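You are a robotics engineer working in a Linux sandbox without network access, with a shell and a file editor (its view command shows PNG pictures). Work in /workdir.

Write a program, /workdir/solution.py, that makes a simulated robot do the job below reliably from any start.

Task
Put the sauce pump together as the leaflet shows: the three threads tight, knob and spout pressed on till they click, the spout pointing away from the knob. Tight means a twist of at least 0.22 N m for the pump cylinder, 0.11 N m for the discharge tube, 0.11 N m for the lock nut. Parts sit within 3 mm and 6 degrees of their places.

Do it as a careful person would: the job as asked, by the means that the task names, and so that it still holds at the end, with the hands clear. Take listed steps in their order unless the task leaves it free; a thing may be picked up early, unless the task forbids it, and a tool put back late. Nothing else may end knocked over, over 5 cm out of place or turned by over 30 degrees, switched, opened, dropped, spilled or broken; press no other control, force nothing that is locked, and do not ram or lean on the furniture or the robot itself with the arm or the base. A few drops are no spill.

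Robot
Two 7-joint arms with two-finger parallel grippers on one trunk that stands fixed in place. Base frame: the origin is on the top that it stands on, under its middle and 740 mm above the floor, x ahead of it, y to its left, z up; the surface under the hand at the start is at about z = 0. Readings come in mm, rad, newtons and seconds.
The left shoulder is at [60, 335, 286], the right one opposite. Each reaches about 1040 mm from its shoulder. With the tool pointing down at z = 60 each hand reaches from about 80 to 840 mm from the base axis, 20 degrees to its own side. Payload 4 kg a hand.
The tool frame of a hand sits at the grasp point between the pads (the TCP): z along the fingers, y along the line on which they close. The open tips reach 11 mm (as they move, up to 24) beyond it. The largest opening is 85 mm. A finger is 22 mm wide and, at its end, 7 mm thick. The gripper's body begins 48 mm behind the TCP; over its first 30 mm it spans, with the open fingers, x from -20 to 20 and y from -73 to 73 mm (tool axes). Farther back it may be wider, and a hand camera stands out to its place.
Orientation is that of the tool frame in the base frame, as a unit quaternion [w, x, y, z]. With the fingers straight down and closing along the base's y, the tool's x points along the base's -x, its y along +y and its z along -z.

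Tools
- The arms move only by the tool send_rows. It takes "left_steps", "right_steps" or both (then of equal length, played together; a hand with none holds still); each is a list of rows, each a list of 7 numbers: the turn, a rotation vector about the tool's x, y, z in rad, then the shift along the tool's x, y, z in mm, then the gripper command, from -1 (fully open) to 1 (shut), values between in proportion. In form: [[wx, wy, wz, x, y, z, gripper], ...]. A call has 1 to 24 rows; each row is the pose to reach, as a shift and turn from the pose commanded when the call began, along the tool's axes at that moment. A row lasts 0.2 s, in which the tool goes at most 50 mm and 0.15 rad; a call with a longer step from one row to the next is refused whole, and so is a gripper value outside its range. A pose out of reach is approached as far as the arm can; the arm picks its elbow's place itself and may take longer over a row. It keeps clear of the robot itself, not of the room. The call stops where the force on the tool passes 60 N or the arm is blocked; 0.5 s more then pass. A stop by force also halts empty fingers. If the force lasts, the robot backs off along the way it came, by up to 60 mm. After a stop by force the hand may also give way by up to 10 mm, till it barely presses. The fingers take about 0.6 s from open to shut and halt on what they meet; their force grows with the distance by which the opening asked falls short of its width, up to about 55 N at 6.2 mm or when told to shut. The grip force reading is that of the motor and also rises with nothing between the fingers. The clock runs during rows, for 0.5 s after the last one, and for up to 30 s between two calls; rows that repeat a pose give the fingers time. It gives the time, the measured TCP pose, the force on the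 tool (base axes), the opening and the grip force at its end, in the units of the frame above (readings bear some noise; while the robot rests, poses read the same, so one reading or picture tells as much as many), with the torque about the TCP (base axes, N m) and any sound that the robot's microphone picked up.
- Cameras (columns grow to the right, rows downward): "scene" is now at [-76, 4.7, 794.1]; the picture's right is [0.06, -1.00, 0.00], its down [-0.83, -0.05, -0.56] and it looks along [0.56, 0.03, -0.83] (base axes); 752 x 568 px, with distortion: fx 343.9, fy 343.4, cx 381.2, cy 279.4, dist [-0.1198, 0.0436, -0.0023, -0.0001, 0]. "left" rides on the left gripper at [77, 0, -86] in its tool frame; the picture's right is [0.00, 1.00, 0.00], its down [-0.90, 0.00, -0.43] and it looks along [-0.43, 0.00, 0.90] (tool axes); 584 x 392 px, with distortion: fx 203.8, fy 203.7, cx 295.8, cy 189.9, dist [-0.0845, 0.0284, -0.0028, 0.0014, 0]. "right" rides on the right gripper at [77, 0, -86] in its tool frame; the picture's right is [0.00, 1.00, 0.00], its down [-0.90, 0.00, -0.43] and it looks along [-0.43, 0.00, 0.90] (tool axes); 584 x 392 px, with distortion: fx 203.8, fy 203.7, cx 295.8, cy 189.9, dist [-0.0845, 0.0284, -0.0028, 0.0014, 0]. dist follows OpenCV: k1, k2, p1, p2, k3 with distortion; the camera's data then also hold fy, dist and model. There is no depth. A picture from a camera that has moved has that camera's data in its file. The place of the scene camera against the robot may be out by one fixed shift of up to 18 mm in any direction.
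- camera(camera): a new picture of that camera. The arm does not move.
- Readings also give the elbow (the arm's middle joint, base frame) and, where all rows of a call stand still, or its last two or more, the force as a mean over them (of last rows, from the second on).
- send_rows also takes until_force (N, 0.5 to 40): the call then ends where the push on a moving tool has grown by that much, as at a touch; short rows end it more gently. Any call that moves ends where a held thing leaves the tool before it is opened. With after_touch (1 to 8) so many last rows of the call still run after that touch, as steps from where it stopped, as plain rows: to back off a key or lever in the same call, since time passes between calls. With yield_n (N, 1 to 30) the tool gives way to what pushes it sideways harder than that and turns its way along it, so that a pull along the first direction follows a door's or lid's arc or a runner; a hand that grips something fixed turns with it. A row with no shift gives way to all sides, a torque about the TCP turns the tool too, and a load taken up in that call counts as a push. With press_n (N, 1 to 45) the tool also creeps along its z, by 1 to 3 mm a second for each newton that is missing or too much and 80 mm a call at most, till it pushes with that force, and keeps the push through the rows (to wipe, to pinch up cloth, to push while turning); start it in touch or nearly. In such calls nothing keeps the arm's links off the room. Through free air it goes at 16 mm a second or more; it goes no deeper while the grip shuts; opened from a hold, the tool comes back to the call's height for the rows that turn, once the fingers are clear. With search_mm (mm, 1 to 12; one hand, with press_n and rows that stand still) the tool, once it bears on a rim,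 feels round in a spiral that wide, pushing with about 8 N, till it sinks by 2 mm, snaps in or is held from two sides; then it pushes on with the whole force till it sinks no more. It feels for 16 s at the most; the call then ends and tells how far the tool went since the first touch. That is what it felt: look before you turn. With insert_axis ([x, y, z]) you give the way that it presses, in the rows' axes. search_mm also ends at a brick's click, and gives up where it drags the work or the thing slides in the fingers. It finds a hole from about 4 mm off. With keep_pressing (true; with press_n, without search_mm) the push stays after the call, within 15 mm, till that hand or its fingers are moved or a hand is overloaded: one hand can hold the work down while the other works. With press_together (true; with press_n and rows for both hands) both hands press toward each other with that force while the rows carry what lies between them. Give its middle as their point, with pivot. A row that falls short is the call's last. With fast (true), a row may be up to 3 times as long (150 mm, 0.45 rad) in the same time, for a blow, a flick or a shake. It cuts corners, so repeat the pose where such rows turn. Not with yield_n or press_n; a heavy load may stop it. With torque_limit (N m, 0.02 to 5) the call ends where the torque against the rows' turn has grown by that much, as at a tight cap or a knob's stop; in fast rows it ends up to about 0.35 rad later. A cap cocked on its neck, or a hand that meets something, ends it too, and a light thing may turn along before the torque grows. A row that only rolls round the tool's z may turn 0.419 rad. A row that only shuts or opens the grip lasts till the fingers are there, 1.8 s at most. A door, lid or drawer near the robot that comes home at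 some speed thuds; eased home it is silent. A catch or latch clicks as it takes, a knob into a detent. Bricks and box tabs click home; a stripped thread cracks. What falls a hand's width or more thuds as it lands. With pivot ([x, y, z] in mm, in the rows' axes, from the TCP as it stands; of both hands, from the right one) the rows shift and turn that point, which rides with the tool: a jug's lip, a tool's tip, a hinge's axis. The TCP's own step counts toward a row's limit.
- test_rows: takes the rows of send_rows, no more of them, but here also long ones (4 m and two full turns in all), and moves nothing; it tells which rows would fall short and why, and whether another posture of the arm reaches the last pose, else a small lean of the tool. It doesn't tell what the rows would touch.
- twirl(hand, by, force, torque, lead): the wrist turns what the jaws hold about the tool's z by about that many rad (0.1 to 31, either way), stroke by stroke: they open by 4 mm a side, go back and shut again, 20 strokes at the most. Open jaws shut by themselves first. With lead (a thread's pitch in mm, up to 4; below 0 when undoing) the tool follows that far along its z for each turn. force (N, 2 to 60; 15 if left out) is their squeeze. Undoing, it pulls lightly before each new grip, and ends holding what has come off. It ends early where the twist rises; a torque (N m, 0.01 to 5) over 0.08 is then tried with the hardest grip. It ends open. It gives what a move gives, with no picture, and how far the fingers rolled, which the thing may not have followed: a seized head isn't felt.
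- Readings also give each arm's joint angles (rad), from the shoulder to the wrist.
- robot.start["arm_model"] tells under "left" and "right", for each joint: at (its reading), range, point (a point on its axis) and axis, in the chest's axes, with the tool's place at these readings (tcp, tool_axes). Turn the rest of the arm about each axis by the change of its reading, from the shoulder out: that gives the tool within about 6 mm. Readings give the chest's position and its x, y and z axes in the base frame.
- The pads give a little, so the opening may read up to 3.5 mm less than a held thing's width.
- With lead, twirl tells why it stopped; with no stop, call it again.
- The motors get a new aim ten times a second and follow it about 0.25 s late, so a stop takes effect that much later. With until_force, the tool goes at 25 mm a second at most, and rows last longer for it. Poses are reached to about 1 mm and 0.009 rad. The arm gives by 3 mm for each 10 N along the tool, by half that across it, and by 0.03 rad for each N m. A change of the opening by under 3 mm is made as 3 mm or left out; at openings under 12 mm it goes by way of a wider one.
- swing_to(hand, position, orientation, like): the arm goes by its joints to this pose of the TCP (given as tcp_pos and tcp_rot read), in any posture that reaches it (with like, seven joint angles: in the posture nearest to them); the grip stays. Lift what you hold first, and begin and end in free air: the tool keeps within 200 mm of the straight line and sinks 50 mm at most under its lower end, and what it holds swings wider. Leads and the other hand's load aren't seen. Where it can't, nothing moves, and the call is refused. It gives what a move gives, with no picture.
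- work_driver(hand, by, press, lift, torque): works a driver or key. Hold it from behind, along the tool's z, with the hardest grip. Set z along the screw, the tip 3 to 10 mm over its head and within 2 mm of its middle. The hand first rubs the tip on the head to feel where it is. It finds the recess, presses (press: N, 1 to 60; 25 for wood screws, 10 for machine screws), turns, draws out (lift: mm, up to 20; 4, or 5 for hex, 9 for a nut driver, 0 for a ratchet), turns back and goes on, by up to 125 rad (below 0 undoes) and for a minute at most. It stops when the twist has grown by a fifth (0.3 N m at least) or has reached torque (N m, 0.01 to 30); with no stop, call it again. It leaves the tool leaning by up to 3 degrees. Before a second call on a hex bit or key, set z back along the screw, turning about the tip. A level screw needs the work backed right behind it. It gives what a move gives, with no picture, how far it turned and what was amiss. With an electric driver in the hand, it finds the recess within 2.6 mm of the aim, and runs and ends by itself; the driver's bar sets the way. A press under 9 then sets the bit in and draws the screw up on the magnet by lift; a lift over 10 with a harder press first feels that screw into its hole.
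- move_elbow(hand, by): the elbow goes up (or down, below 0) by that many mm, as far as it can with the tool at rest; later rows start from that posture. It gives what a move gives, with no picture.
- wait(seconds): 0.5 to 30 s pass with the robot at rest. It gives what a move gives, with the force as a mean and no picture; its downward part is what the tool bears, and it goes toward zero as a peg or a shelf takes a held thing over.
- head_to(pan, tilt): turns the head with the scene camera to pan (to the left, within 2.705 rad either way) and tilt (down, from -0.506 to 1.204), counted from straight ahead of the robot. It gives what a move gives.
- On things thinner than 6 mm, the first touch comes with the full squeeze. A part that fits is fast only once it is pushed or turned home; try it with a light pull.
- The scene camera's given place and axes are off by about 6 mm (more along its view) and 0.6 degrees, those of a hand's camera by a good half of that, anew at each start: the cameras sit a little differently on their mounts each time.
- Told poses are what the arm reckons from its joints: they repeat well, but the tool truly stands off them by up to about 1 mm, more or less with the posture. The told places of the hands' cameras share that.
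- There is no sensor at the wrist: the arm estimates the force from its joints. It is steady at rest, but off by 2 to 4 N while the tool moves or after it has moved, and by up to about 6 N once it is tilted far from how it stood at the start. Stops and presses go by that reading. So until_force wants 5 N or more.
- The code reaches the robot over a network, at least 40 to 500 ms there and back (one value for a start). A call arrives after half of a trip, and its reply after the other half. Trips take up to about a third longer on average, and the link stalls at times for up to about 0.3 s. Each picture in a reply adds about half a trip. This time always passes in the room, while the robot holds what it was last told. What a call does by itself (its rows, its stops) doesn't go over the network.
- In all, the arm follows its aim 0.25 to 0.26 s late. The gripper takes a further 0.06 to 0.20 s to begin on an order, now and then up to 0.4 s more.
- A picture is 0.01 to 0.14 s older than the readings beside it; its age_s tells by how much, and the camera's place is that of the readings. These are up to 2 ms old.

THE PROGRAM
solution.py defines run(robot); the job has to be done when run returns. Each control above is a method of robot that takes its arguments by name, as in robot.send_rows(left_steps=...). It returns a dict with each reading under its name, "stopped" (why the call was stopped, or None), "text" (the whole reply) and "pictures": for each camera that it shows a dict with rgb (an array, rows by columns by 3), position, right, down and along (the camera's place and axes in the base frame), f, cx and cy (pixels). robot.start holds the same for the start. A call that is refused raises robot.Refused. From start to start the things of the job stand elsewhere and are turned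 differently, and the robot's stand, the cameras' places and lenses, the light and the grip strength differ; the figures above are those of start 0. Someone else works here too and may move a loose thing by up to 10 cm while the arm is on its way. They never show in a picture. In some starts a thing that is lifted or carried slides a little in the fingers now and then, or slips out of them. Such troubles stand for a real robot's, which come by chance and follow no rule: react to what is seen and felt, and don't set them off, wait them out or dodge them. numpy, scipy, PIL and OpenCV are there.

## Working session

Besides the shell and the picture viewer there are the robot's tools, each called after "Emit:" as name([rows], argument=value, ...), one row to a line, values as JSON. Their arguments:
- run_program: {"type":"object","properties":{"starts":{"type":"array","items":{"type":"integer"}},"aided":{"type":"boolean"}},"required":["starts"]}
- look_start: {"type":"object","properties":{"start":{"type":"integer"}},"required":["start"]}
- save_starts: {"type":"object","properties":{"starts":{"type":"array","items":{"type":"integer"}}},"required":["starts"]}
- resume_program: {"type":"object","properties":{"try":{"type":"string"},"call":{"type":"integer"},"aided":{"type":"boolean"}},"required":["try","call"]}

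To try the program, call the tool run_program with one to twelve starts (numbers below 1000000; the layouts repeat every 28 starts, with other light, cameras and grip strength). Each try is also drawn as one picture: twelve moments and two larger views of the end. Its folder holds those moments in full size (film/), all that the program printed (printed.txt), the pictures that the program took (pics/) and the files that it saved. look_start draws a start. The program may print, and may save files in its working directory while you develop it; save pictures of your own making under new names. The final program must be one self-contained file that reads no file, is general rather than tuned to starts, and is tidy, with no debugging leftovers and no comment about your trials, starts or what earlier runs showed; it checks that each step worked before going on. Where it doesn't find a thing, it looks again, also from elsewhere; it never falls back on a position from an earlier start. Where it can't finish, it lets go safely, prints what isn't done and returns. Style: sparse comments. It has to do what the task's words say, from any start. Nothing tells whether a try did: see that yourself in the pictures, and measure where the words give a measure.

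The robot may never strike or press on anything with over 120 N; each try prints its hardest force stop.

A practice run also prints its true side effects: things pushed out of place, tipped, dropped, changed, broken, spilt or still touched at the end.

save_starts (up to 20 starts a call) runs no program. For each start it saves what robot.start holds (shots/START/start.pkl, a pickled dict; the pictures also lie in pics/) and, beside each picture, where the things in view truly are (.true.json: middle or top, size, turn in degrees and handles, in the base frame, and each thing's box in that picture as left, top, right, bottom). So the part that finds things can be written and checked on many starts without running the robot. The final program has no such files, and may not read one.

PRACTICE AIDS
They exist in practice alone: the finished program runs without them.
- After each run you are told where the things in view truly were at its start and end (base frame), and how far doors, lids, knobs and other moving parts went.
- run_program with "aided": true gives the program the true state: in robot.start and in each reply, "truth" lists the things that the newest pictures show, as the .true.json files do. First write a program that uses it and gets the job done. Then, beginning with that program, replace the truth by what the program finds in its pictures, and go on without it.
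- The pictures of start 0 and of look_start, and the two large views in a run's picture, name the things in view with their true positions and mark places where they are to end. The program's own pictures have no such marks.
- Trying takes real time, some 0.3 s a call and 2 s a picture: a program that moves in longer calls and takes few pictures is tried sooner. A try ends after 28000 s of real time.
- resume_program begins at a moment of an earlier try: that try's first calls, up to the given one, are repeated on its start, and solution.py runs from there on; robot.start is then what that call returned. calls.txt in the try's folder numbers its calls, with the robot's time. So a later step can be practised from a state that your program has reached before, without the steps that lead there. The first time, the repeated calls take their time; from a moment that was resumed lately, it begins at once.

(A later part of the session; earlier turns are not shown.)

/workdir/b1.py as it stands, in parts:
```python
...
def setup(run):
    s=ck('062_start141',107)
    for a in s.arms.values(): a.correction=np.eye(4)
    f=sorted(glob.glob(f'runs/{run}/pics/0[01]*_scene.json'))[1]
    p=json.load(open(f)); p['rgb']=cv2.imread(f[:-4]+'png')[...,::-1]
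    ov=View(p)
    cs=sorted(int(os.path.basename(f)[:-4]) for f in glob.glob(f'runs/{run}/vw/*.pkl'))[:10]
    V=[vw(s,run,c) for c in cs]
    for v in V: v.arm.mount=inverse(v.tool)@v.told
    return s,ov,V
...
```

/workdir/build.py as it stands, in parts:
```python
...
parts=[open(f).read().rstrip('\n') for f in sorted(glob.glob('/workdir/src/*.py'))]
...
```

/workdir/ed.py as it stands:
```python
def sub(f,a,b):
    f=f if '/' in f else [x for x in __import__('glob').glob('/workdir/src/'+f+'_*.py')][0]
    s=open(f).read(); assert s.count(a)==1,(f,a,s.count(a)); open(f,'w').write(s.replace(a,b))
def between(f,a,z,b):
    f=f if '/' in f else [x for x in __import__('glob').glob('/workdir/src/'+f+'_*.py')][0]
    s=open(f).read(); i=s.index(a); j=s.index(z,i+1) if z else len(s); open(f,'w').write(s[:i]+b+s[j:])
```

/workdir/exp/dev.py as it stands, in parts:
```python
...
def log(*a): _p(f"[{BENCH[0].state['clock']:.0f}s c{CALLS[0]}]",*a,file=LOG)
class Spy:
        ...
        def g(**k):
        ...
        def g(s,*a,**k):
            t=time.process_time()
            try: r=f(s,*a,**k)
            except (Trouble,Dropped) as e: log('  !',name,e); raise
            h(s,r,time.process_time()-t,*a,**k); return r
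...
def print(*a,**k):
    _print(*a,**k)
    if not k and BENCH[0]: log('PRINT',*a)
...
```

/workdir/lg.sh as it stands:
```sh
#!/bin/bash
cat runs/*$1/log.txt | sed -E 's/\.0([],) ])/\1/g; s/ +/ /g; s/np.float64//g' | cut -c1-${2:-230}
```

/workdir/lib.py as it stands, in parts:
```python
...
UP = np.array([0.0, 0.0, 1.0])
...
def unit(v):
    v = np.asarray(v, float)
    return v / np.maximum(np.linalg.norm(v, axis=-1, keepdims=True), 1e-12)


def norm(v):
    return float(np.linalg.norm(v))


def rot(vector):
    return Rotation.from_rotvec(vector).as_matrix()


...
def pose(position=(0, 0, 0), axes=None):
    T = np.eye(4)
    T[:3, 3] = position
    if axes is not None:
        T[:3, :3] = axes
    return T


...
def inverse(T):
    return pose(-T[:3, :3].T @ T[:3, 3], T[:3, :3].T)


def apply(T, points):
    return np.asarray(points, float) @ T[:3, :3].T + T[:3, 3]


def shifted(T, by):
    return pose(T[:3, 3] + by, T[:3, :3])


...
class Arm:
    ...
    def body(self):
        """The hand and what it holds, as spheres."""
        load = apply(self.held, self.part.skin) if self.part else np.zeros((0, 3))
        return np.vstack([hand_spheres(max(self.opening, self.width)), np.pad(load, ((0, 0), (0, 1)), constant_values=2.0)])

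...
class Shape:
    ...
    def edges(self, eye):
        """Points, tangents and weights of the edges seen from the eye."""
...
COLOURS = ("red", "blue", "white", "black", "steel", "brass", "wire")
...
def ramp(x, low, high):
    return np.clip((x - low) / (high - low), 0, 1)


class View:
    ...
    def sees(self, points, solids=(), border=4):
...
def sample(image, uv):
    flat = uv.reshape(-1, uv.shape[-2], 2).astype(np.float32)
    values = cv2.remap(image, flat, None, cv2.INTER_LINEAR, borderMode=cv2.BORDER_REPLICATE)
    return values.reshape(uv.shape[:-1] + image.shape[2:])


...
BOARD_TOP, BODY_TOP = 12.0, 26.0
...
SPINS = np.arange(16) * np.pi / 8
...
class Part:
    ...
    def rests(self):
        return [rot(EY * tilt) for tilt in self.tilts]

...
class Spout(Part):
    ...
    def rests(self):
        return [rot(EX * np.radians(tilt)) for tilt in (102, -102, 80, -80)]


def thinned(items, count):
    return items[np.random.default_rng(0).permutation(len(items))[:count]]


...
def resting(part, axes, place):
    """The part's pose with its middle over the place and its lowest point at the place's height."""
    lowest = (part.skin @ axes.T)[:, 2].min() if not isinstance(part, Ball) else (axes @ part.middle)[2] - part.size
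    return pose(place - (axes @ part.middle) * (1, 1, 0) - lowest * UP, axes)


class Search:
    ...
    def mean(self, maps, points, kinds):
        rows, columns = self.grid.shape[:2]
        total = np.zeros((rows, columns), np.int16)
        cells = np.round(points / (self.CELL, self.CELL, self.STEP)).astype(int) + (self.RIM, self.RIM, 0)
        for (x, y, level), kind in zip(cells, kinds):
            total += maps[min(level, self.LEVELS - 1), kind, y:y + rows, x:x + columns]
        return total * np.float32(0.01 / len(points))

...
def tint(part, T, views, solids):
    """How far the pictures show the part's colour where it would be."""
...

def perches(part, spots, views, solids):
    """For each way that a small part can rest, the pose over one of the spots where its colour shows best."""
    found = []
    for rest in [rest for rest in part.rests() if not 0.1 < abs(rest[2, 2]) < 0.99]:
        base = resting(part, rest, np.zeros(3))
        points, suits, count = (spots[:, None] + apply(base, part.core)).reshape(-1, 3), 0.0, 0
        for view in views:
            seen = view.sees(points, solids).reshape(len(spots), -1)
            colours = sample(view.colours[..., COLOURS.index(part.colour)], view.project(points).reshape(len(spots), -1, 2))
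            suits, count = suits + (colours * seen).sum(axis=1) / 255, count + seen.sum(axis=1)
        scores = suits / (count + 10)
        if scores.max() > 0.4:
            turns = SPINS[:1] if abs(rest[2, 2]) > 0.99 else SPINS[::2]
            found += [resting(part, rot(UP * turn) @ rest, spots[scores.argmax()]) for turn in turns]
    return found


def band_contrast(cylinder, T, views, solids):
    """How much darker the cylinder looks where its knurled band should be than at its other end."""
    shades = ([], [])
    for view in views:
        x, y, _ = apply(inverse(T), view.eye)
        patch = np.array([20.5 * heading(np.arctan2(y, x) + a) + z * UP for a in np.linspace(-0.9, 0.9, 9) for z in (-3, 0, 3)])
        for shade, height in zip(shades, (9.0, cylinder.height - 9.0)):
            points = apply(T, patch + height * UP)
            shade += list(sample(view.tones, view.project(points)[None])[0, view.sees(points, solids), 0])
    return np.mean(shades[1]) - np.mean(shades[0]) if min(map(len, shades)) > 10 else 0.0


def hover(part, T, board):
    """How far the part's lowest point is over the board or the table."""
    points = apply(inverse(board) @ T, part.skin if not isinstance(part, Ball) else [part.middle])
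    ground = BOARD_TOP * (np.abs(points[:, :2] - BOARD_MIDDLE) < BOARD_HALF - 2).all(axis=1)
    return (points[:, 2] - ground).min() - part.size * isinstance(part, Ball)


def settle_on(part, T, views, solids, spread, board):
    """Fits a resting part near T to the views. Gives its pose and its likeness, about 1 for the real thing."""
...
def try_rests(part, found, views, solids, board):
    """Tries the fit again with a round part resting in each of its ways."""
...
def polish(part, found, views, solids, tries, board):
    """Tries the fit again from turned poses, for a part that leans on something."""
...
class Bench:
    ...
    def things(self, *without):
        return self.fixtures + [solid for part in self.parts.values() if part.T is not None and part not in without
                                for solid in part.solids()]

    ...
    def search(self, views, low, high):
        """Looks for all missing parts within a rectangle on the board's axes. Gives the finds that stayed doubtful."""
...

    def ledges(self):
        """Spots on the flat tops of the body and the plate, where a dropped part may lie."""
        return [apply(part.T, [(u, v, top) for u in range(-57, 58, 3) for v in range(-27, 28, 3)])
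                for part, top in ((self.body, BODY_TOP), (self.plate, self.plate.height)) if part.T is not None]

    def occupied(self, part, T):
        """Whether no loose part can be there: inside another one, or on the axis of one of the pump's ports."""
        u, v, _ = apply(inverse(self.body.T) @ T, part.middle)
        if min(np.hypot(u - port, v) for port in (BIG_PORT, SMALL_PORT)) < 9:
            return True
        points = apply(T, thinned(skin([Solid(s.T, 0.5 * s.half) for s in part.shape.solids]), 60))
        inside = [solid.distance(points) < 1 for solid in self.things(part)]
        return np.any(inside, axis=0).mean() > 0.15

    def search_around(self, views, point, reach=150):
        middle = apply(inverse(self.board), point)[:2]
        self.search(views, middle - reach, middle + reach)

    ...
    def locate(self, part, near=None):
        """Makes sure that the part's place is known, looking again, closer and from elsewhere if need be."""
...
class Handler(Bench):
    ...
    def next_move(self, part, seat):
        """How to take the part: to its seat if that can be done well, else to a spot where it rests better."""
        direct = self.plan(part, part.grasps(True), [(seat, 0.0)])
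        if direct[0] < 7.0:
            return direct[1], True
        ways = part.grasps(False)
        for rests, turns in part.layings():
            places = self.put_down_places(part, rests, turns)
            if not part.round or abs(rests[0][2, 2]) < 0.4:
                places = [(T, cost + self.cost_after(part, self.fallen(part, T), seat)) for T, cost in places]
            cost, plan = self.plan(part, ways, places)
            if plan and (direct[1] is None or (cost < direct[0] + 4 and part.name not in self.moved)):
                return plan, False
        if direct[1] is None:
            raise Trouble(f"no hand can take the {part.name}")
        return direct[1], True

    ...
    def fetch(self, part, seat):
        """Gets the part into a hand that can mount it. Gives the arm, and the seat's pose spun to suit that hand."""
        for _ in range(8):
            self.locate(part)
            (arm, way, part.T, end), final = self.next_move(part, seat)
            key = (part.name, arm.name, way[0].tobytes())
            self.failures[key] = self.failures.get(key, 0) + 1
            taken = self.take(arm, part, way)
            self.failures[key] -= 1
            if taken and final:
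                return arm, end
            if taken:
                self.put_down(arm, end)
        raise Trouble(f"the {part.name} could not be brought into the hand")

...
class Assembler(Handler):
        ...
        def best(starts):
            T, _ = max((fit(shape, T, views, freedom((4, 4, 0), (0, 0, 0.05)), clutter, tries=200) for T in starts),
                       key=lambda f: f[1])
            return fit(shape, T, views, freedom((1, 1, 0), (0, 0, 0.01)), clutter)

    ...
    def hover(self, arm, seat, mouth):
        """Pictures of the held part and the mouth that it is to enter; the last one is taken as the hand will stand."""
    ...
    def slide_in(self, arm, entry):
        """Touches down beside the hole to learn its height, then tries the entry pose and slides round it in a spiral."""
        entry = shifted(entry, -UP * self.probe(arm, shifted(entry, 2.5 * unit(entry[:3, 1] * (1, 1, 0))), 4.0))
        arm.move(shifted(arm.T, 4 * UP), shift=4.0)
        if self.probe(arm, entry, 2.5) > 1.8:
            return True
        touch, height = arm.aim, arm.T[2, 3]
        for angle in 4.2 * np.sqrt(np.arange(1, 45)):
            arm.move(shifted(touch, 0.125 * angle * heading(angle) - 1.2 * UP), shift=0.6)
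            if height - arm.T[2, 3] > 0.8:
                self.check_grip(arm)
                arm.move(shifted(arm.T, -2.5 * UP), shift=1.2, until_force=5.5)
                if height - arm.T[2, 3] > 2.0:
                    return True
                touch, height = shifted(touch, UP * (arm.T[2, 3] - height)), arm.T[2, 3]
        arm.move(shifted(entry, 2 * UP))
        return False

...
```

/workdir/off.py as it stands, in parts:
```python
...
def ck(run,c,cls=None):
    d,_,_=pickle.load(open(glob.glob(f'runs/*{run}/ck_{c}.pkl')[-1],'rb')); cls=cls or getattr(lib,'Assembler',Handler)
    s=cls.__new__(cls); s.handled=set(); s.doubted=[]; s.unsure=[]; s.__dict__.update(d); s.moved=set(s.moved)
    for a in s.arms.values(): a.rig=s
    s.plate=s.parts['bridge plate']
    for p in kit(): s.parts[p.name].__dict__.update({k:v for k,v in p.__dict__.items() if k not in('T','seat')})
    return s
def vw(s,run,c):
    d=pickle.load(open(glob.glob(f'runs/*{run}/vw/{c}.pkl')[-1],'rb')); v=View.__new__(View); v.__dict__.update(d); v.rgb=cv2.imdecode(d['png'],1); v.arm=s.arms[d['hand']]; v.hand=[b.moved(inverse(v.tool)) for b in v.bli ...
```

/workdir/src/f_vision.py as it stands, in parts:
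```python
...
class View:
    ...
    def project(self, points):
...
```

```bash
cd /workdir; python3 - <<'EOF'
from ed import *
sub('k','for angle in 4.2 * np.sqrt(np.arange(1, 45)):','for angle in 4.9 * np.sqrt(np.arange(1, 70)):')
sub('k','- 1.2 * UP), shift=0.6)','- 1.2 * UP), shift=0.8)')
EOF
cat off.py b5.py; ./lg.sh 063_start179 200 | sed -n 1,40p; cat src/f_vision.py | sed -n 1,120p
```

```text
"""offline access to checkpoints and saved views"""
import lib,sys,pickle,glob
from dv import *
sys.modules['solmod']=lib
np.set_printoptions(suppress=True,precision=2,linewidth=200)
def ck(run,c,cls=None):
    d,_,_=pickle.load(open(glob.glob(f'runs/*{run}/ck_{c}.pkl')[-1],'rb')); cls=cls or getattr(lib,'Assembler',Handler)
    s=cls.__new__(cls); s.handled=set(); s.doubted=[]; s.unsure=[]; s.__dict__.update(d); s.moved=set(s.moved)
    for a in s.arms.values(): a.rig=s
    s.plate=s.parts['bridge plate']
    for p in kit(): s.parts[p.name].__dict__.update({k:v for k,v in p.__dict__.items() if k not in('T','seat')})
    return s
def vw(s,run,c):
    d=pickle.load(open(glob.glob(f'runs/*{run}/vw/{c}.pkl')[-1],'rb')); v=View.__new__(View); v.__dict__.update(d); v.rgb=cv2.imdecode(d['png'],1); v.arm=s.arms[d['hand']]; v.hand=[b.moved(inverse(v.tool)) for b in v.blinds[:12]]; return v
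from off import *
import time,re
run='062_start140'
L=open('runs/'+run+'/log.txt').read()
for tag,name in (('first collar','first collar'),('washer','washer'),('guide bush','guide bush'),('seal','seal'),('knob','knob'),('lock nut','lock nut')):
    c=int(re.search(r'c(\d+)\] === checkpoint '+tag,L)[1]); s=ck(run,c); V=[vw(s,run,c-2),vw(s,run,c)] if glob.glob(f'runs/{run}/vw/{c-2}.pkl') else [vw(s,run,c)]
    p=s.parts[name]; p.seat=p.T=None; t=time.process_time()
    n=[len(perches(p,sp,V,s.things())) for sp in s.ledges()]
    s.search_around(V,s.body.T[:3,3]); print(name,n,p.T is None or apply(inverse(s.body.T),p.centre),'%.1fs'%(time.process_time()-t))
[97s c38] search 27.5s 10 views; missing []
[175s c53] bearings 39.7s [504.59 -11.05 0. ] [array([ 1.11, -0.04, 7.34]), array([ 2.83, 3.78, -9. ])]
[175s c53] body [ 0 0 25] t0 | white ball [-279 -156 20] t0 | blue ball [-24 88 18] t0 | seal [-130 -105 23] t1 | cylinder [-76 76 33] t90 | discharge tube [106 22 25] t92 | plunger [-277 -9 96] t0 | 
[175s c53] === checkpoint bearings
[175s c53] plan white ball 8.8s right to [192. -30. 16.] t0 w 16 pitch 15 tool tilt 15 -> 15 from [-278.8 -155.9 20. ] t 0.0
[209s c59] examine white ball 0.2s True [-277.8 -154.2 20. ] t 0 like 1.04 th [0]
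[217s c64] taken white ball width 16.3/16 now 16.3 grip 17.7
[222s c66] held white ball 0.44 d [-0.31 0.07 -0.1 ] [0. 0. 0.] end [-2.06 0.05 27.25] th 1
[227s c70] plan white ball 3.1s right final w 16 pitch 0 tool tilt 0 -> 0 from [192. -30. 20.] t 0.0
[238s c75] examine white ball 0.4s True [191. -30.2 20. ] t 0 like 0.96 th [2, 3]
[246s c80] taken white ball width 16.3/16 now 16.3 grip 17.7
[252s c83] > send_rows {} stopped in row 23 (right hand): the held thing left the tool; 
[257s c83] ! insert the white ball slipped from the fingers
[257s c83] PRINT white ball: the white ball slipped from the fingers
[266s c89] pump 2.0s sup 0.47 moved 0.5 [-0.5 -0.1] -0.1 [4, 5]
[266s c89] inspect white ball like 0.28 d [ 0.4 -0.2 5.8] rot [-0. -0. -0.] [6, 7] False
[284s c97] search 2.1s 3 views; missing ['white ball']
[355s c126] search 10.2s 10 views; missing ['white ball']
[425s c151] search 9.2s 9 views; missing ['white ball']
[446s c158] search 2.2s 3 views; missing ['white ball']
[473s c168] search 1.7s 3 views; missing ['white ball']
[473s c168] PRINT white ball: the white ball is not to be found
[473s c168] 
[473s c168] === checkpoint white ball
[473s c168] plan blue ball 2.1s right final w 13 pitch 0 tool tilt 0 -> 0 from [-24. 87.5 18.5] t 0.0
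[486s c173] examine blue ball 0.4s True [-24.4 86.9 18.5] t 0 like 0.96 th [8, 9]
[494s c178] taken blue ball width 12.9/13 now 12.9 grip 18.3
[504s c182] pump 1.8s sup 0.47 moved 0.6 [-0.9 -0.4] -0.2 [10, 11]
[504s c182] held blue ball 0.56 d [-0.08 0.2 0.01] [0. 0. 0.] end [-0.09 0.18 28.71] th 12
[504s c182] mouth off (tool) [-0.03 -0.91 -0. ] [13]
[513s c189] probe blue ball sunk 2.7/1 end [38.8 1.1 35.3] F [ 2. -1. -0.] 
[523s c195] pump 0.5s sup 0.50 moved 0.5 [-0.5 -0.2] -0.5 [14, 15]
[523s c195] inspect blue ball like 0.75 d [ 0.4 0.3 10.3] rot [0. 0. 0.] [16, 17] True
[523s c195] 
[523s c195] === checkpoint blue ball
[523s c195] plan seal 1.0s right final w 45 pitch 0 tool tilt 1 -> 0 from [-130.1 -105. 22.6] t 0.8
[532s c200] examine seal 0.4s True [-130.2 -105.1 22.5] t 0 like 1.16 th [18, 19]
[541s c207] held seal 0.53 d [-0.05 0.01 2.57] [-0. -0.3 -0. ] end [-0.27 0.01 16.97] th 20
[541s c207] taken seal width 43.3/45 now 43.3 grip 0.5
[563s c214] pump 0.1s sup 0.53 moved 0.1 [-0.4 -0.3] -0.2 [21, 22]
COLOURS = ("red", "blue", "white", "black", "steel", "brass", "wire")
OPEN_FINGERS = lines(*[(np.multiply(a, (1, side, 1)), np.multiply(b, (1, side, 1))) for side in (1, -1) for a, b in (
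    ((-10.1, 42.6, 7), (-10.1, 42.6, -17)), ((-8.5, 42.6, 9), (7.5, 42.6, 9)), ((9.2, 43.5, 9), (9.2, 50, 9)),
    ((9.2, 50.9, 7), (9.2, 50.9, -24)), ((9.2, 45.45, 7), (9.2, 45.45, -24)), ((9.2, 46.3, -26.1), (9.2, 50, -26.1)))])


def ramp(x, low, high):
    return np.clip((x - low) / (high - low), 0, 1)


class View:
    """A picture with its camera; a hand's picture also knows where that hand stood."""

    def __init__(self, picture, arm=None):
        self.rgb, self.arm = np.ascontiguousarray(picture["rgb"], np.uint8), arm
        self.told = told_place(picture)
        self.focal = np.array([picture["f"], picture.get("fy", picture["f"])])
        self.centre = np.array([picture["cx"], picture["cy"]])
        self.dist = np.array(picture.get("dist", np.zeros(5)), float)
        self.error = np.eye(4)
        self.blinds = []
        if arm:
            self.tool, self.hand = self.told @ inverse(arm.mount), hand_solids(arm.width)
            self.blinds = [s.moved(self.tool) for s in self.hand + (arm.part.solids(arm.held) if arm.part else [])]

    @property
    def place(self):
        return self.error @ self.told @ (self.arm.correction if self.arm else np.eye(4))

    @property
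    def eye(self):
        return self.place[:3, 3]

    def in_hand(self, blinded=True):
        """The same view in the frame of its tool."""
        view = copy.copy(self)
        view.told, view.error, view.blinds = self.arm.mount, np.eye(4), self.hand * blinded
        return view

    def project(self, points):
        T = self.place
        p = (points - T[:3, 3]) @ T[:3, :3]
        depth = np.maximum(p[..., 2], 1e-3)
        x, y = np.clip(p[..., 0] / depth, -4, 4), np.clip(p[..., 1] / depth, -4, 4)
        k1, k2, p1, p2, k3 = self.dist
        r = x * x + y * y
        s = 1 + r * (k1 + r * (k2 + r * k3))
        return np.stack([x * s + 2 * p1 * x * y + p2 * (r + 2 * x * x),
                         y * s + p1 * (r + 2 * y * y) + 2 * p2 * x * y], -1) * self.focal + self.centre

    def sees(self, points, solids=(), border=4):
        uv, eye = self.project(points), self.eye
        seen = (uv > border).all(axis=1) & (uv < np.array(self.rgb.shape[1::-1]) - 1 - border).all(axis=1)
        if seen.any():
            middle = points[seen].mean(axis=0)
            spread = np.linalg.norm(points[seen] - middle, axis=1).max() + 2
            for grow, group in ((0.8, self.blinds), (-0.3, solids)):
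                for solid in group:
                    share = np.clip((solid.T[:3, 3] - middle) @ (eye - middle) / norm(eye - middle) ** 2, 0, 1)
                    if norm(middle + share * (eye - middle) - solid.T[:3, 3]) < spread + norm(solid.half):
                        seen &= ~solid.hides(points, eye, grow)
        return seen

    @cached_property
    def tones(self):
        """Logarithmic colours, with the colour differences stressed."""
        rgb = cv2.GaussianBlur(self.rgb.astype(np.float32), (0, 0), 0.5)
        level = np.percentile(self.rgb[::4, ::4, 1], 70)
        mix = np.array([[0.33, 0.34, 0.33], [0.7, -0.7, 0], [0.3, 0.3, -0.6]], np.float32)
        return np.log(rgb + np.float32(0.5 * level + 5)) @ mix.T

    @cached_property
    def grain(self):
        """How finely patterned the picture is round each pixel."""
        grey = self.tones[..., 0]
        fine = np.abs(grey - cv2.medianBlur(grey, 5))
        return (cv2.GaussianBlur(np.minimum(fine, 0.08), (0, 0), 2.0) * 10)[..., None]

    @cached_property
    def colours(self):
        """How well each pixel suits each of the COLOURS, 0 to 255."""
        r, g, b = np.moveaxis(self.rgb.astype(np.float32) + 6, 2, 0)
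        small = cv2.resize(self.rgb, None, fx=0.25, fy=0.25, interpolation=cv2.INTER_AREA)
        around = cv2.resize(cv2.medianBlur(small, 25), r.shape[::-1]).astype(np.float32) + 6
        level = np.maximum(around.max(axis=2), 0.8 * np.percentile(small.max(axis=2), 70))
        top = np.maximum(np.maximum(r, g), b)
        pale = ramp(np.minimum(np.minimum(r, g), b) / top, 0.45, 0.65)
        return np.dstack([np.uint8(255 * suits) for suits in (
            ramp(r / g, 1.7, 2.2) * ramp(b / g, 0.5, 0.75),
            ramp(b / r, 1.35, 1.8),
            pale * ramp(np.maximum(b / around[..., 2], g / around[..., 1] - 0.03), 1.02, 1.25) * ramp(top / level, 0.7, 0.95),
            ramp(top / level, 0.85, 0.55) * ramp(b / top, 0.35, 0.6) * ramp(r / top, 0.45, 0.6),
            pale,
            np.maximum(ramp(b / r, 0.72, 0.55) * ramp(g / r, 0.45, 0.6), 0.8 * ramp(top, 225, 250)),
            ramp(self.grain[..., 0], 0.1, 0.3) * ramp(cv2.blur(b, (5, 5)) / cv2.blur(top, (5, 5)), 0.3, 0.5))])


def sample(image, uv):
    flat = uv.reshape(-1, uv.shape[-2], 2).astype(np.float32)
    values = cv2.remap(image, flat, None, cv2.INTER_LINEAR, borderMode=cv2.BORDER_REPLICATE)
    return values.reshape(uv.shape[:-1] + image.shape[2:])


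class Evidence:
    """The picture edges near a shape's outline in one view."""

    def __init__(self, shape, T, view, reach, solids=(), layer="tones"):
        points, tangents, weights = shape.edges(apply(inverse(T), view.eye))
        points, tangents = apply(T, points), tangents @ T[:3, :3].T
        seen = view.sees(points, solids) if len(points) else np.zeros(0, bool)
        self.points, tangents, self.weights = points[seen], tangents[seen], weights[seen]
        self.share = seen.mean() if len(points) else 0.0
        if not seen.any():
            return
        uv = self.uv = view.project(self.points)
        slopes = (view.project(self.points[:, None] + 0.1 * np.eye(3)) - uv[:, None]) / 0.1
        along = unit((tangents[:, :, None] * slopes).sum(1))
        across = along[:, ::-1] * (1, -1)
        self.pull = (slopes * across[:, None]).sum(2)
        reach = min(24.0, 2.0 + reach * np.median(np.linalg.norm(self.pull, axis=1)))
```

```bash
cd /workdir; export OMP_NUM_THREADS=1 OPENBLAS_NUM_THREADS=1; ls runs/063_start179/vw | sort -n | head -50 | tr '\n' ' '; cat > b6.py <<'EOF'
from off import *
run='063_start179'; s=ck(run,53); p=s.parts['white ball']; P=apply(s.body.T,(16,-17,34))
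ims=[]
for c in sorted(int(f.split('/')[-1][:-4]) for f in glob.glob(f'runs/{run}/vw/*.pkl')):
    if 84<c<169:
        v=vw(s,run,c); x,y=v.project(P).astype(int)
        if 40<x<544 and 40<y<352:
            im=cv2.resize(v.rgb[y-40:y+40,x-40:x+40,::-1],(240,240),interpolation=cv2.INTER_CUBIC); cv2.putText(im,str(c),(2,14),0,.5,(0,0,255),1); ims.append(im)
            T=pose(P-8*UP); 
            print(c,round(norm(v.eye-P)),'tint %.2f'%tint(p,T,[v],s.things(p)))
ims=ims[:12]+[ims[0]*0]*(12-len(ims[:12]))
cv2.imwrite('v/a.png',np.vstack([np.hstack(ims[i:i+4]) for i in (0,4,8)]))
EOF
python3 b6.py; sed -n 120,200p src/f_vision.py
```

```text
13.pkl 17.pkl 19.pkl 21.pkl 28.pkl 30.pkl 32.pkl 34.pkl 36.pkl 38.pkl 44.pkl 46.pkl 51.pkl 53.pkl 59.pkl 66.pkl 73.pkl 75.pkl 82.pkl 87.pkl 89.pkl 93.pkl 95.pkl 97.pkl 102.pkl 106.pkl 108.pkl 110.pkl 116.pkl 118.pkl 120.pkl 122.pkl 124.pkl 126.pkl 131.pkl 133.pkl 135.pkl 141.pkl 143.pkl 145.pkl 147.pkl 149.pkl 151.pkl 154.pkl 156.pkl 158.pkl 164.pkl 166.pkl 168.pkl 171.pkl 87 163 tint 0.90
89 177 tint 0.94
93 306 tint 0.92
95 288 tint 0.94
97 295 tint 0.94
102 450 tint 0.00
108 367 tint 0.74
116 365 tint 0.94
118 349 tint 0.72
120 353 tint 0.73
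122 293 tint 0.92
124 280 tint 0.94
126 303 tint 0.87
131 457 tint 0.00
133 380 tint 0.73
141 357 tint 0.94
143 312 tint 0.90
145 343 tint 0.00
147 322 tint 0.85
149 266 tint 0.94
151 332 tint 0.86
154 276 tint 0.00
164 205 tint 0.79
166 211 tint 0.93
168 201 tint 0.93
        reach = min(24.0, 2.0 + reach * np.median(np.linalg.norm(self.pull, axis=1)))
        ticks = np.arange(-int(reach * 2) - 2, int(reach * 2) + 3) / 2
        grid = uv[:, None, None] + np.array([-1.2, 0, 1.2])[:, None, None] * along[:, None, None]
        tones = sample(getattr(view, layer), grid + ticks[:, None] * across[:, None, None]).mean(axis=1)
        steep = np.linalg.norm(tones[:, 2:] - tones[:, :-2], axis=2)
        left, mid, right = steep[:, :-2], steep[:, 1:-1], steep[:, 2:]
        peaks = np.where((mid > left) & (mid >= right), mid, 0)
        offsets = ticks[2:-2] + 0.25 * (left - right) / np.minimum(left - 2 * mid + right, -1e-6)
        best = np.argsort(-peaks, axis=1)[:, :6]
        peaks, self.offsets = np.take_along_axis(peaks, best, 1), np.take_along_axis(offsets, best, 1)
        self.strengths = peaks**2 / (peaks**2 + 0.035**2) * (0.7 + 0.3 * peaks / (peaks + 0.15))

    def rates(self, pivot):
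        """Pixels that each point moves per mm and per rad of a motion about the pivot."""
        return np.hstack([self.pull, np.cross(self.points - pivot, self.pull)])


def motion(step, pivot):
    R = rot(step[3:])
    return pose(pivot + step[:3] - R @ pivot, R)


def agreement(found, moves, width):
    offsets, strengths, _ = found
    return strengths * np.exp(-0.5 * ((offsets - moves[..., None]) / width) ** 2)


def pooled(evidence):
    return [np.concatenate([getattr(e, key) for e in evidence]) for key in ("offsets", "strengths", "weights")]


def snap(found, J, x, pulled, widths):
    """Robust least squares: the x, in units of its prior spread, that lays the outline on the edges."""
    offsets, _, weights = found
    for width in widths:
        match = agreement(found, J @ x, width)
        total = match.sum(axis=1)
        target = (match * offsets).sum(axis=1) / (total + 1e-9)
        w = 0.3 * weights * match.max(axis=1) / (total + 0.25) / max(width, 0.6) ** 2
        information = J.T @ (J * w[:, None]) + np.eye(len(x))
        x = np.linalg.solve(information, J.T @ (w * target) - pulled)
    return x


def scan(found, J, pulled, tries):
    """A random search for the best x, narrowing round the best ones so far."""
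    offsets, strengths, weights = found
    keep = np.random.default_rng(0).permutation(len(J))[:260]
    ticks = np.arange(-26, 26.1, 0.5, dtype=np.float32)
    table = agreement((offsets[keep, None], strengths[keep, None], None), ticks, 1.0).max(axis=2)
    table = (table * weights[keep, None] / weights[keep].sum()).astype(np.float32)
    rng, best = np.random.default_rng(1), np.zeros((1, J.shape[1]))
    for spread in (0.8, 0.35, 0.15):
        x = np.vstack([best, best[rng.integers(len(best), size=tries)] + spread * rng.normal(size=(tries, J.shape[1]))])
        index = np.clip((x @ J[keep].T) * 2 + 52.5, 0, 104).astype(int)
        value = table[np.arange(len(keep)), index].sum(axis=1) - 0.006 * ((x + pulled) ** 2).sum(axis=1)
        best = x[np.argsort(-value)[:8]]
    return best[0]


def freedom(shift, turn=0.0, axes=None):
    """Columns of the motions that a fit may make, each as large as its expected error."""
    axes = np.eye(3) if axes is None else axes
    columns = np.zeros((6, 6))
    columns[:3, :3], columns[3:, 3:] = axes * shift, axes * turn
    return columns[:, np.abs(columns).sum(axis=0) > 0]


def fit(shape, T, views, free, solids=(), pivot=None, layer="tones", tries=500):
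    """Moves a shape from T till its outline lies on the edges in the views. Gives the pose and its support, 0 to 1."""
    points = np.vstack([shape.creases[:, :3], shape.limbs[:, :3]])
    pivot = apply(T, (points.min(axis=0) + points.max(axis=0)) / 2 if pivot is None else pivot)
    size = np.linalg.norm(apply(T, points) - pivot, axis=1).max()
    reach = 1.6 * np.abs(free[:3]).max() + size * np.abs(free[3:]).max()
    total, placed, support = np.zeros(free.shape[1]), T, 0.0
    for stage, widths in enumerate(((1.2, 0.9, 0.7), (1.0, 0.8, 0.6, 0.6), (0.6, 0.5, 0.5))):
        evidence = [Evidence(shape, placed, v, (reach, min(reach, 2.0), 0.5)[stage], solids, layer) for v in views]
        evidence = [e for e in evidence if len(e.points) > 7]
        if not evidence:
            return T, 0.0
        found = pooled(evidence)
```

View /workdir/v/a.png

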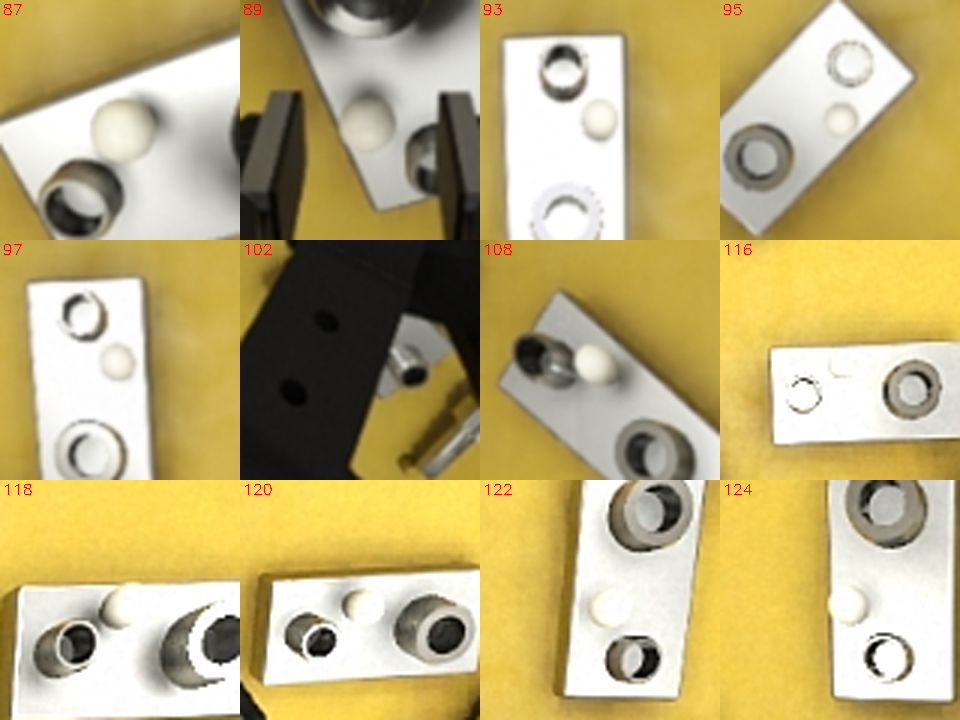

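```bash
cd /workdir; export OMP_NUM_THREADS=1 OPENBLAS_NUM_THREADS=1; python3 - <<'EOF'
from ed import *
between('h','def perches(part, spots, views, solids):','def band_contrast(','''def showing(part, base, spots, view, solids):
    """For the part shifted from the base pose to each spot: the shares of it in view, in its colour and in outline."""
    def pixels(points):
        return view.project(spots[:, None] + apply(base, points))

    seen = view.sees((spots[:, None] + apply(base, part.core)).reshape(-1, 3), solids).reshape(len(spots), -1)
    colours = sample(view.colours[..., COLOURS.index(part.colour)], pixels(part.core)) / 255
    points, tangents, _ = part.shape.edges(apply(inverse(base), view.eye - spots.mean(axis=0)))
    keep = thinned(np.arange(len(points)), 30)
    uv = pixels(points[keep])
    across = 1.5 * unit(pixels(points[keep] + tangents[keep]) - uv)[..., ::-1] * (1, -1)
    steps = np.linalg.norm(sample(view.tones, uv + across) - sample(view.tones, uv - across), axis=2)
    return np.array([seen.mean(axis=1), (colours * seen).mean(axis=1), ramp(steps, 0.01, 0.06).mean(axis=1) * seen.mean(axis=1)])


def perches(part, spots, views, solids):
    """For each way that a small part can rest, its poses over the few spots where it shows best."""
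    found = []
    for rest in [rest for rest in part.rests() if not 0.1 < abs(rest[2, 2]) < 0.99]:
        bases = [resting(part, rot(UP * turn) @ rest, np.zeros(3)) for turn in SPINS[:1 if abs(rest[2, 2]) > 0.99 else 16:2]]
        seen, colour, outline = np.swapaxes([sum(showing(part, T, spots, v, solids) for v in views) for T in bases], 0, 1)
        scores = colour * outline / (seen + 0.4) ** 2 * (colour > 0.35 * seen)
        for _ in range(3):
            k, at = np.unravel_index(scores.argmax(), scores.shape)
            found += [shifted(bases[k], spots[at])] * int(scores[k, at] > 0.12)
            scores[:, np.linalg.norm(spots - spots[at], axis=1) < 8] = 0
    return found


''')
EOF
python3 build.py >/dev/null; cat build.py; cat > b6.py <<'EOF'
from off import *
import time
run='063_start179'
for cs in ((87,89),(93,95,97),(102,106,108,110,116,118,120,122,124,126),(164,166,168)):
    s=ck(run,53); p=s.parts['white ball']; p.T=None; s.handled={p.name}; s.mistaken=[]
    V=[vw(s,run,c) for c in cs]; t=time.process_time()
    G=[T for sp in s.ledges() for T in perches(p,sp,V,s.things())]; t=time.process_time()-t
    print(cs[0],'%.1fs'%t,[(apply(inverse(s.body.T)@T,p.middle).round(),round(settle_on(p,T,V,s.things(),3.5,s.board)[1],2)) for T in G])
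    s.search_around(V,s.body.T[:3,3]); print('   ->',p.T is None or apply(inverse(s.body.T),p.centre))
EOF
python3 b6.py; python3 b5.py
```

```text
import sys,glob
parts=[open(f).read().rstrip('\n') for f in sorted(glob.glob('/workdir/src/*.py'))]
args=sys.argv[1:]
open('/workdir/lib.py','w').write('\n\n\n'.join(parts)+'\n')
if args:
    parts[-1]=parts[-1].replace('        return gap(before, T)[0] if support','        self.support = support\n        return gap(before, T)[0] if support').replace('        return likeness > ALIKE and','        self.likeness = likeness\n        return likeness > ALIKE and')
parts+=[open(f).read().rstrip('\n') for f in args]
open('/workdir/solution.py','w').write('\n\n\n'.join(parts)+'\n')
87 0.2s [(array([ 18., -15.,  34.]), 0.63), (array([ 42., -18.,  34.]), 0.38), (array([ 33., -18.,  34.]), 0.29)]
   -> [ 16.63 -15.44  34.79]
93 0.3s [(array([ 18., -15.,  34.]), 0.7), (array([ 45., -18.,  34.]), 0.4), (array([45., 18., 34.]), 0.45)]
   -> [ 16.75 -15.14  34.84]
102 0.9s [(array([ 18., -18.,  34.]), 0.59), (array([-36., -18.,  34.]), 0.26), (array([ 36., -18.,  34.]), 0.33)]
   -> [ 17.46 -15.49  33.44]
164 0.3s [(array([ 15., -18.,  34.]), 0.6), (array([ 45., -18.,  34.]), 0.3), (array([45., 18., 34.]), 0.34)]
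   -> [ 16.99 -15.45  35.42]
first collar [0, 3] True 2.8s
washer [0, 2] True 0.9s
guide bush [9, 9] True 7.6s
seal [3, 0] True 0.9s
knob [1, 9] [49.57 37.36 30.24] 6.0s
lock nut [6, 6] [-28.49 -33.64  26.6 ] 4.4s
```

```bash
cd /workdir; export OMP_NUM_THREADS=1 OPENBLAS_NUM_THREADS=1; cat > b5.py <<'EOF'
from off import *
import time,re
for run in ('062_start140','062_start149','063_start190'):
  L=open('runs/'+run+'/log.txt').read()
  for name in ('white ball','blue ball','first collar','washer','guide bush','seal','knob','lock nut'):
    c=int(re.search(r'c(\d+)\] === checkpoint '+name,L)[1]); s=ck(run,c)
    cs=sorted(k for k in (int(f.split('/')[-1][:-4]) for f in glob.glob(f'runs/{run}/vw/*.pkl')) if c-6<k<=c)[-2:]; V=[vw(s,run,k) for k in cs]
    out=[]
    for h in (set(),{name}):
        s=ck(run,c); s.handled=h; p=s.parts[name]; p.seat=p.T=None
        s.search_around(V,s.body.T[:3,3]); out.append('-' if p.T is None else (apply(inverse(s.body.T),p.centre).round(),round(settle_on(p,p.T,V,s.things(p),1.,s.board)[1],2)))
    if out!=['-','-']: print(run,name,*out)
EOF
python3 b5.py
```

```text
062_start140 guide bush - (array([ 19., -21.,  48.]), 0.73)
062_start140 knob (array([50., 37., 30.]), 0.59) (array([42., 26., 45.]), 0.0)
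062_start140 lock nut (array([-28., -34.,  27.]), 0.63) (array([-28., -34.,  27.]), 0.63)
063_start190 guide bush - (array([ -2., -19.,  40.]), 0.89)
```

```bash
cd /workdir; export OMP_NUM_THREADS=1 OPENBLAS_NUM_THREADS=1; python3 - <<'EOF'
from ed import *
sub('j','''        if direct[1] is None:
            raise Trouble''','''        if direct[1] is None:
            self.mistaken += [(part, part.centre)] * int(hover(part, part.T, self.board) > 10)  # it may be a reflection
            raise Trouble''')
EOF
python3 build.py; cat > b7.py <<'EOF'
from off import *
import time,re
for run in sorted(glob.glob('runs/063_*')):
    run=run[5:]; L=open('runs/'+run+'/log.txt').read()
    m=re.search(r'c(\d+)\] STAGED DROP ([a-z ]+) \d',L)
    if not m: continue
    c0,name=int(m[1]),m[2]; m=[int(x) for x in re.findall(r'c(\d+)\] search [\d.]+s 3 views',L) if int(x)>c0]
    if not m: print(run,name,'no search'); continue
    c=m[0]; k=max(int(x) for x in re.findall(r'c(\d+)\] === checkpoint',L) if int(x)<c0)
    s=ck(run,k); cs=sorted(j for j in (int(f.split('/')[-1][:-4]) for f in glob.glob(f'runs/{run}/vw/*.pkl')) if j<=c)[-3:]; V=[vw(s,run,j) for j in cs]
    out=[]
    for n in [name]+[n for n in ('white ball','guide bush','first collar','lock nut','knob','washer') if n!=name]:
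        s=ck(run,k); s.handled={n}; s.mistaken=[]; p=s.parts[n]; known=s.things(p); p.seat=p.T=None
        if n!=name: known=known
        G=[settle_on(p,T,V,known,3.5,s.board) for sp in s.ledges() for T in perches(p,sp,V,known)]
        G=[g for g in G if not s.occupied(p,g[0])]
        if G:
            T,l=max(G,key=lambda g:g[1]); T,l=polish(p,try_rests(p,(T,l),V,known,s.board) if l<.6 else (T,l),V,known,8,s.board)
            if l>.5 and not s.occupied(p,T): out.append(f"{n} {apply(inverse(s.body.T)@T,p.middle).round()} {l:.2f}")
    print(run,name,'|',*out,sep='  ')
EOF
python3 b7.py; grep -h "examine" runs/063_start17[469]/log.txt runs/063_start18[12478]/log.txt | awk '{print}' | grep -E "\[ *-?[0-9]{1,2}\.[0-9]? +-?[0-9]{1,2}\.[0-9]? +(1[0-9][0-9]|[23][0-9])\.[0-9]? *\]" | cut -c1-110 | head -20
```

```text
063_start174  first collar  |  first collar [ 10.  13. 127.] 0.98  white ball [ 46. -21.  34.] 0.72  guide bush [ 39. -21.  40.] 0.94
063_start176  washer  |  washer [  7. -14. 125.] 0.91  white ball [ 47. -21.  32.] 0.66  guide bush [ 38. -23.  41.] 0.67  knob [13. -5. 46.] 0.67
063_start179  guide bush  |  guide bush [  8.  11. 130.] 1.16  white ball [ 47. -21.  34.] 0.68
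063_start181  lock nut  |  lock nut [  5.  -9. 129.] 0.95  white ball [ 47. -20.  34.] 0.66  knob [ 16. -14.  45.] 0.56
063_start182  seal  |  seal [ 6.  4. 34.] 1.20  white ball [ -9. -19.  33.] 0.57  lock nut [ 167. -168.   27.] 0.52
063_start184  second collar  |  second collar [-48.  -9. 127.] 0.85  white ball [-50.  18.  34.] 0.78  first collar [-48.  -9. 127.] 0.85
063_start187  knob  |  knob [  8.   8. 138.] 0.77
063_start188  spring  |  spring [  7.  15. 147.] 0.63  white ball [  8.  15. 130.] 0.55
[156s c54] examine white ball 0.5s True [  7.7 -49.8  20. ] t 0.0 like 1.05 th [0, 1]
[2012s c1180] examine first collar 0.3s True [  9.8   9.6 125.6] t 1.0 like 0.98 th [135, 136]
[2314s c1348] examine knob 1.4s True [94.2  8.3 27.6] t 0.0 like 0.79 th [180, 181]
[197s c59] examine white ball 0.4s True [95.9 42.9 20. ] t 0.0 like 1.15 th [0, 1]
[646s c308] examine discharge tube 0.4s True [-86.9  82.1  23.1] t 83.6 like 1.10 th [45, 46]
[1517s c854] examine spring 0.2s True [95.8 83.3 37. ] t 0.0 like 0.93 th [125, 126]
[1642s c913] examine washer 0.2s True [  3.  -14.6 122.5] t 4.2 like 1.01 th [139, 140]
[1935s c1045] examine spout 0.1s True [-32.7 -65.2  22.4] t 100.1 like 1.12 th [168]
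[617s c237] examine cylinder 0.7s True [-75.7  76.6  32.6] t 91.0 like 0.84 th [30, 31]
[1631s c938] examine guide bush 0.3s True [  8.2  11.6 128.8] t 1.4 like 1.15 th [98, 99]
[409s c151] examine cylinder 0.5s True [-12.4  73.9  32.1] t 89.4 like 0.90 th [32, 33]
[1262s c608] examine lock nut 0.4s True [ -2.2 -11.2 128.8] t 1.2 like 0.92 th [97, 98]
[1851s c935] examine spring 0.9s True [ 19.  -61.4  37. ] t 0.0 like 0.51 th [140, 141]
[392s c154] examine seal 0.5s True [ 7.   4.4 35.5] t 19.1 like 1.09 th [25, 26]
[438s c180] examine seal 0.6s True [ 3.3  5.5 35.8] t 20.7 like 0.91 th [30, 31]
[483s c206] examine seal 0.5s True [ 6.6  7.6 34.6] t 17.5 like 1.06 th [35, 36]
[1036s c493] examine seal 0.4s False [-13.6  13.1  34.5] t 23.1 like 1.04 th [87, 88]
[1045s c498] examine seal 0.5s True [-13.4  12.4  35.2] t 23.7 like 0.88 th [89, 90]
[2515s c1425] examine spout 0.2s True [ 6.5 89.6 20.9] t 98.4 like 0.98 th [235, 236]
[663s c286] examine cylinder 2.2s False [-47.   73.   33.3] t 89.8 like 0.61 th [59, 60]
```

```bash
cd /workdir; export OMP_NUM_THREADS=1 OPENBLAS_NUM_THREADS=1; python3 - <<'EOF'
from ed import *
between('i','    def ledges(self):','    def occupied(','''    def ledges(self):
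        """Spots where a dropped part may lie: on the plate, and on the body as long as the plate doesn't cover it."""
        tops = [(self.plate, self.plate.height)] + [(self.body, BODY_TOP)] * (self.plate.seat is None)
        return [apply(part.T, [(u, v, top) for u in range(-57, 58, 3) for v in range(-27, 28, 3)])
                for part, top in tops if part.T is not None]

''')
sub('j','''            self.failures[key] -= 1
''','''            self.failures[key] -= 0.5 if key in tried else 1
            tried.add(key)
''')
sub('j','''        for _ in range(8):
            self.locate(part)
''','''        tried = set()
        for _ in range(8):
            self.locate(part)
''')
EOF
python3 build.py; python3 b7.py; ./lg.sh 063_start182 170 | grep -E "plan seal|PRINT|taken seal|STAGED|checkpoint seal" | head -50
```

```text
063_start174  first collar  |  first collar [ 10.  13. 127.] 0.98
063_start176  washer  |  washer [  7. -14. 125.] 0.91
063_start179  guide bush  |  guide bush [  8.  11. 130.] 1.16  lock nut [  8.  11. 133.] 0.60
063_start181  lock nut  |  lock nut [  5.  -9. 129.] 0.95
063_start182  seal  |  seal [ 6.  4. 34.] 1.20  white ball [ -9. -19.  33.] 0.57  lock nut [ 167. -168.   27.] 0.52
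063_start184  second collar  |  second collar [-48.  -9. 127.] 0.85  first collar [-48.  -9. 127.] 0.85
063_start187  knob  |  knob [  8.   8. 138.] 0.77
063_start188  spring  |  spring [  7.  15. 147.] 0.63  white ball [  8.  15. 130.] 0.55
[301s c116] plan seal 0.5s right final w 45 pitch 0 tool tilt 0 -> 0 from [-130.3 -105.4 23. ] t 0.3
[319s c127] taken seal width 43.2/45 now 43.2 grip 0.4
[362s c138] STAGED DROP seal 8
[364s c140] PRINT seal: staged drop
[376s c149] plan seal 2.0s right to [-132. 6. 16.] t0 w 8.7 pitch 14 tool tilt 4 -> 14 from [ 6.3 3.9 33.9] t 18.2
[401s c161] PRINT seal: the fingers missed the seal
[427s c175] plan seal 1.5s right to [-132. 6. 16.] t0 w 8.7 pitch 14 tool tilt 35 -> 14 from [ 1.6 5.2 34.6] t 20.5
[447s c187] PRINT seal: the fingers missed the seal
[469s c201] plan seal 2.0s right to [-132. 6. 16.] t0 w 8.7 pitch 14 tool tilt 4 -> 14 from [ 6.3 7.4 33.8] t 18.7
[491s c212] taken seal width 8.4/8.7 now 8.4 grip 25.5
[503s c219] plan seal 0.4s right final w 45 pitch 0 tool tilt 0 -> 0 from [-132. 6. 14.5] t 0.0
[522s c231] plan seal 0.4s right final w 45 pitch 0 tool tilt 0 -> 0 from [-132.3 5.5 14.5] t 0.0
[542s c245] plan seal 0.4s right final w 45 pitch 0 tool tilt 0 -> 0 from [-132.1 5.7 14.5] t 0.0
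[562s c258] plan seal 0.4s right final w 45 pitch 0 tool tilt 0 -> 0 from [-132.2 5.9 14.5] t 0.0
[580s c270] taken seal width 44.4/45 now 44.4 grip 0.1
[612s c279] PRINT seal: the seal is no longer between the fingers
[623s c288] plan seal 0.4s right final w 45 pitch 0 tool tilt 3 -> 0 from [-131.8 6.7 15.7] t 2.8
[644s c301] plan seal 0.5s right final w 45 pitch 0 tool tilt 0 -> 0 from [-132.1 6.8 14.5] t 0.0
[665s c315] plan seal 0.4s right final w 45 pitch 0 tool tilt 0 -> 0 from [-131.9 6.1 14.5] t 0.0
[685s c329] plan seal 0.5s right final w 45 pitch 0 tool tilt 0 -> 0 from [-132.5 5.6 14.5] t 0.0
[705s c342] plan seal 0.5s right final w 45 pitch 0 tool tilt 0 -> 0 from [-132.1 6.1 14.5] t 0.0
[723s c354] taken seal width 44.4/45 now 44.8 grip 0.8
[756s c363] PRINT seal: the seal is no longer between the fingers
[776s c376] PRINT seal: the seal is not on the pump
[799s c390] plan seal 0.7s right to [-132. 6. 16.] t0 w 8.7 pitch 0 tool tilt 3 -> 0 from [-131.6 5.8 15. ] t 2.7
[817s c400] taken seal width 9.2/8.7 now 9.2 grip 24.5
[824s c406] plan seal 0.4s right final w 45 pitch 0 tool tilt 0 -> 0 from [-132. 6. 14.5] t 0.0
[842s c418] taken seal width 44.4/45 now 44.4 grip 1.3
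[866s c425] PRINT seal: the seal is no longer between the fingers
[1015s c488] plan seal 1.1s left to [96. 54. 16.] t0 w 45 pitch 0 tool tilt 32 -> 0 from [-13.5 12.3 35.7] t 32.4
[1036s c493] plan seal 1.3s left to [96. 54. 16.] t0 w 45 pitch 0 tool tilt 23 -> 0 from [-13.6 13.1 34.5] t 23.1
[1052s c504] taken seal width 43.6/45 now 43.6 grip 0.2
[1063s c510] plan seal 0.6s left final w 45 pitch 0 tool tilt 0 -> 0 from [96. 54. 14.5] t 0.0
[1080s c522] taken seal width 44.4/45 now 44.4 grip 0.2
[1119s c541] === checkpoint seal
[2798s c1561] PRINT DONE []
```

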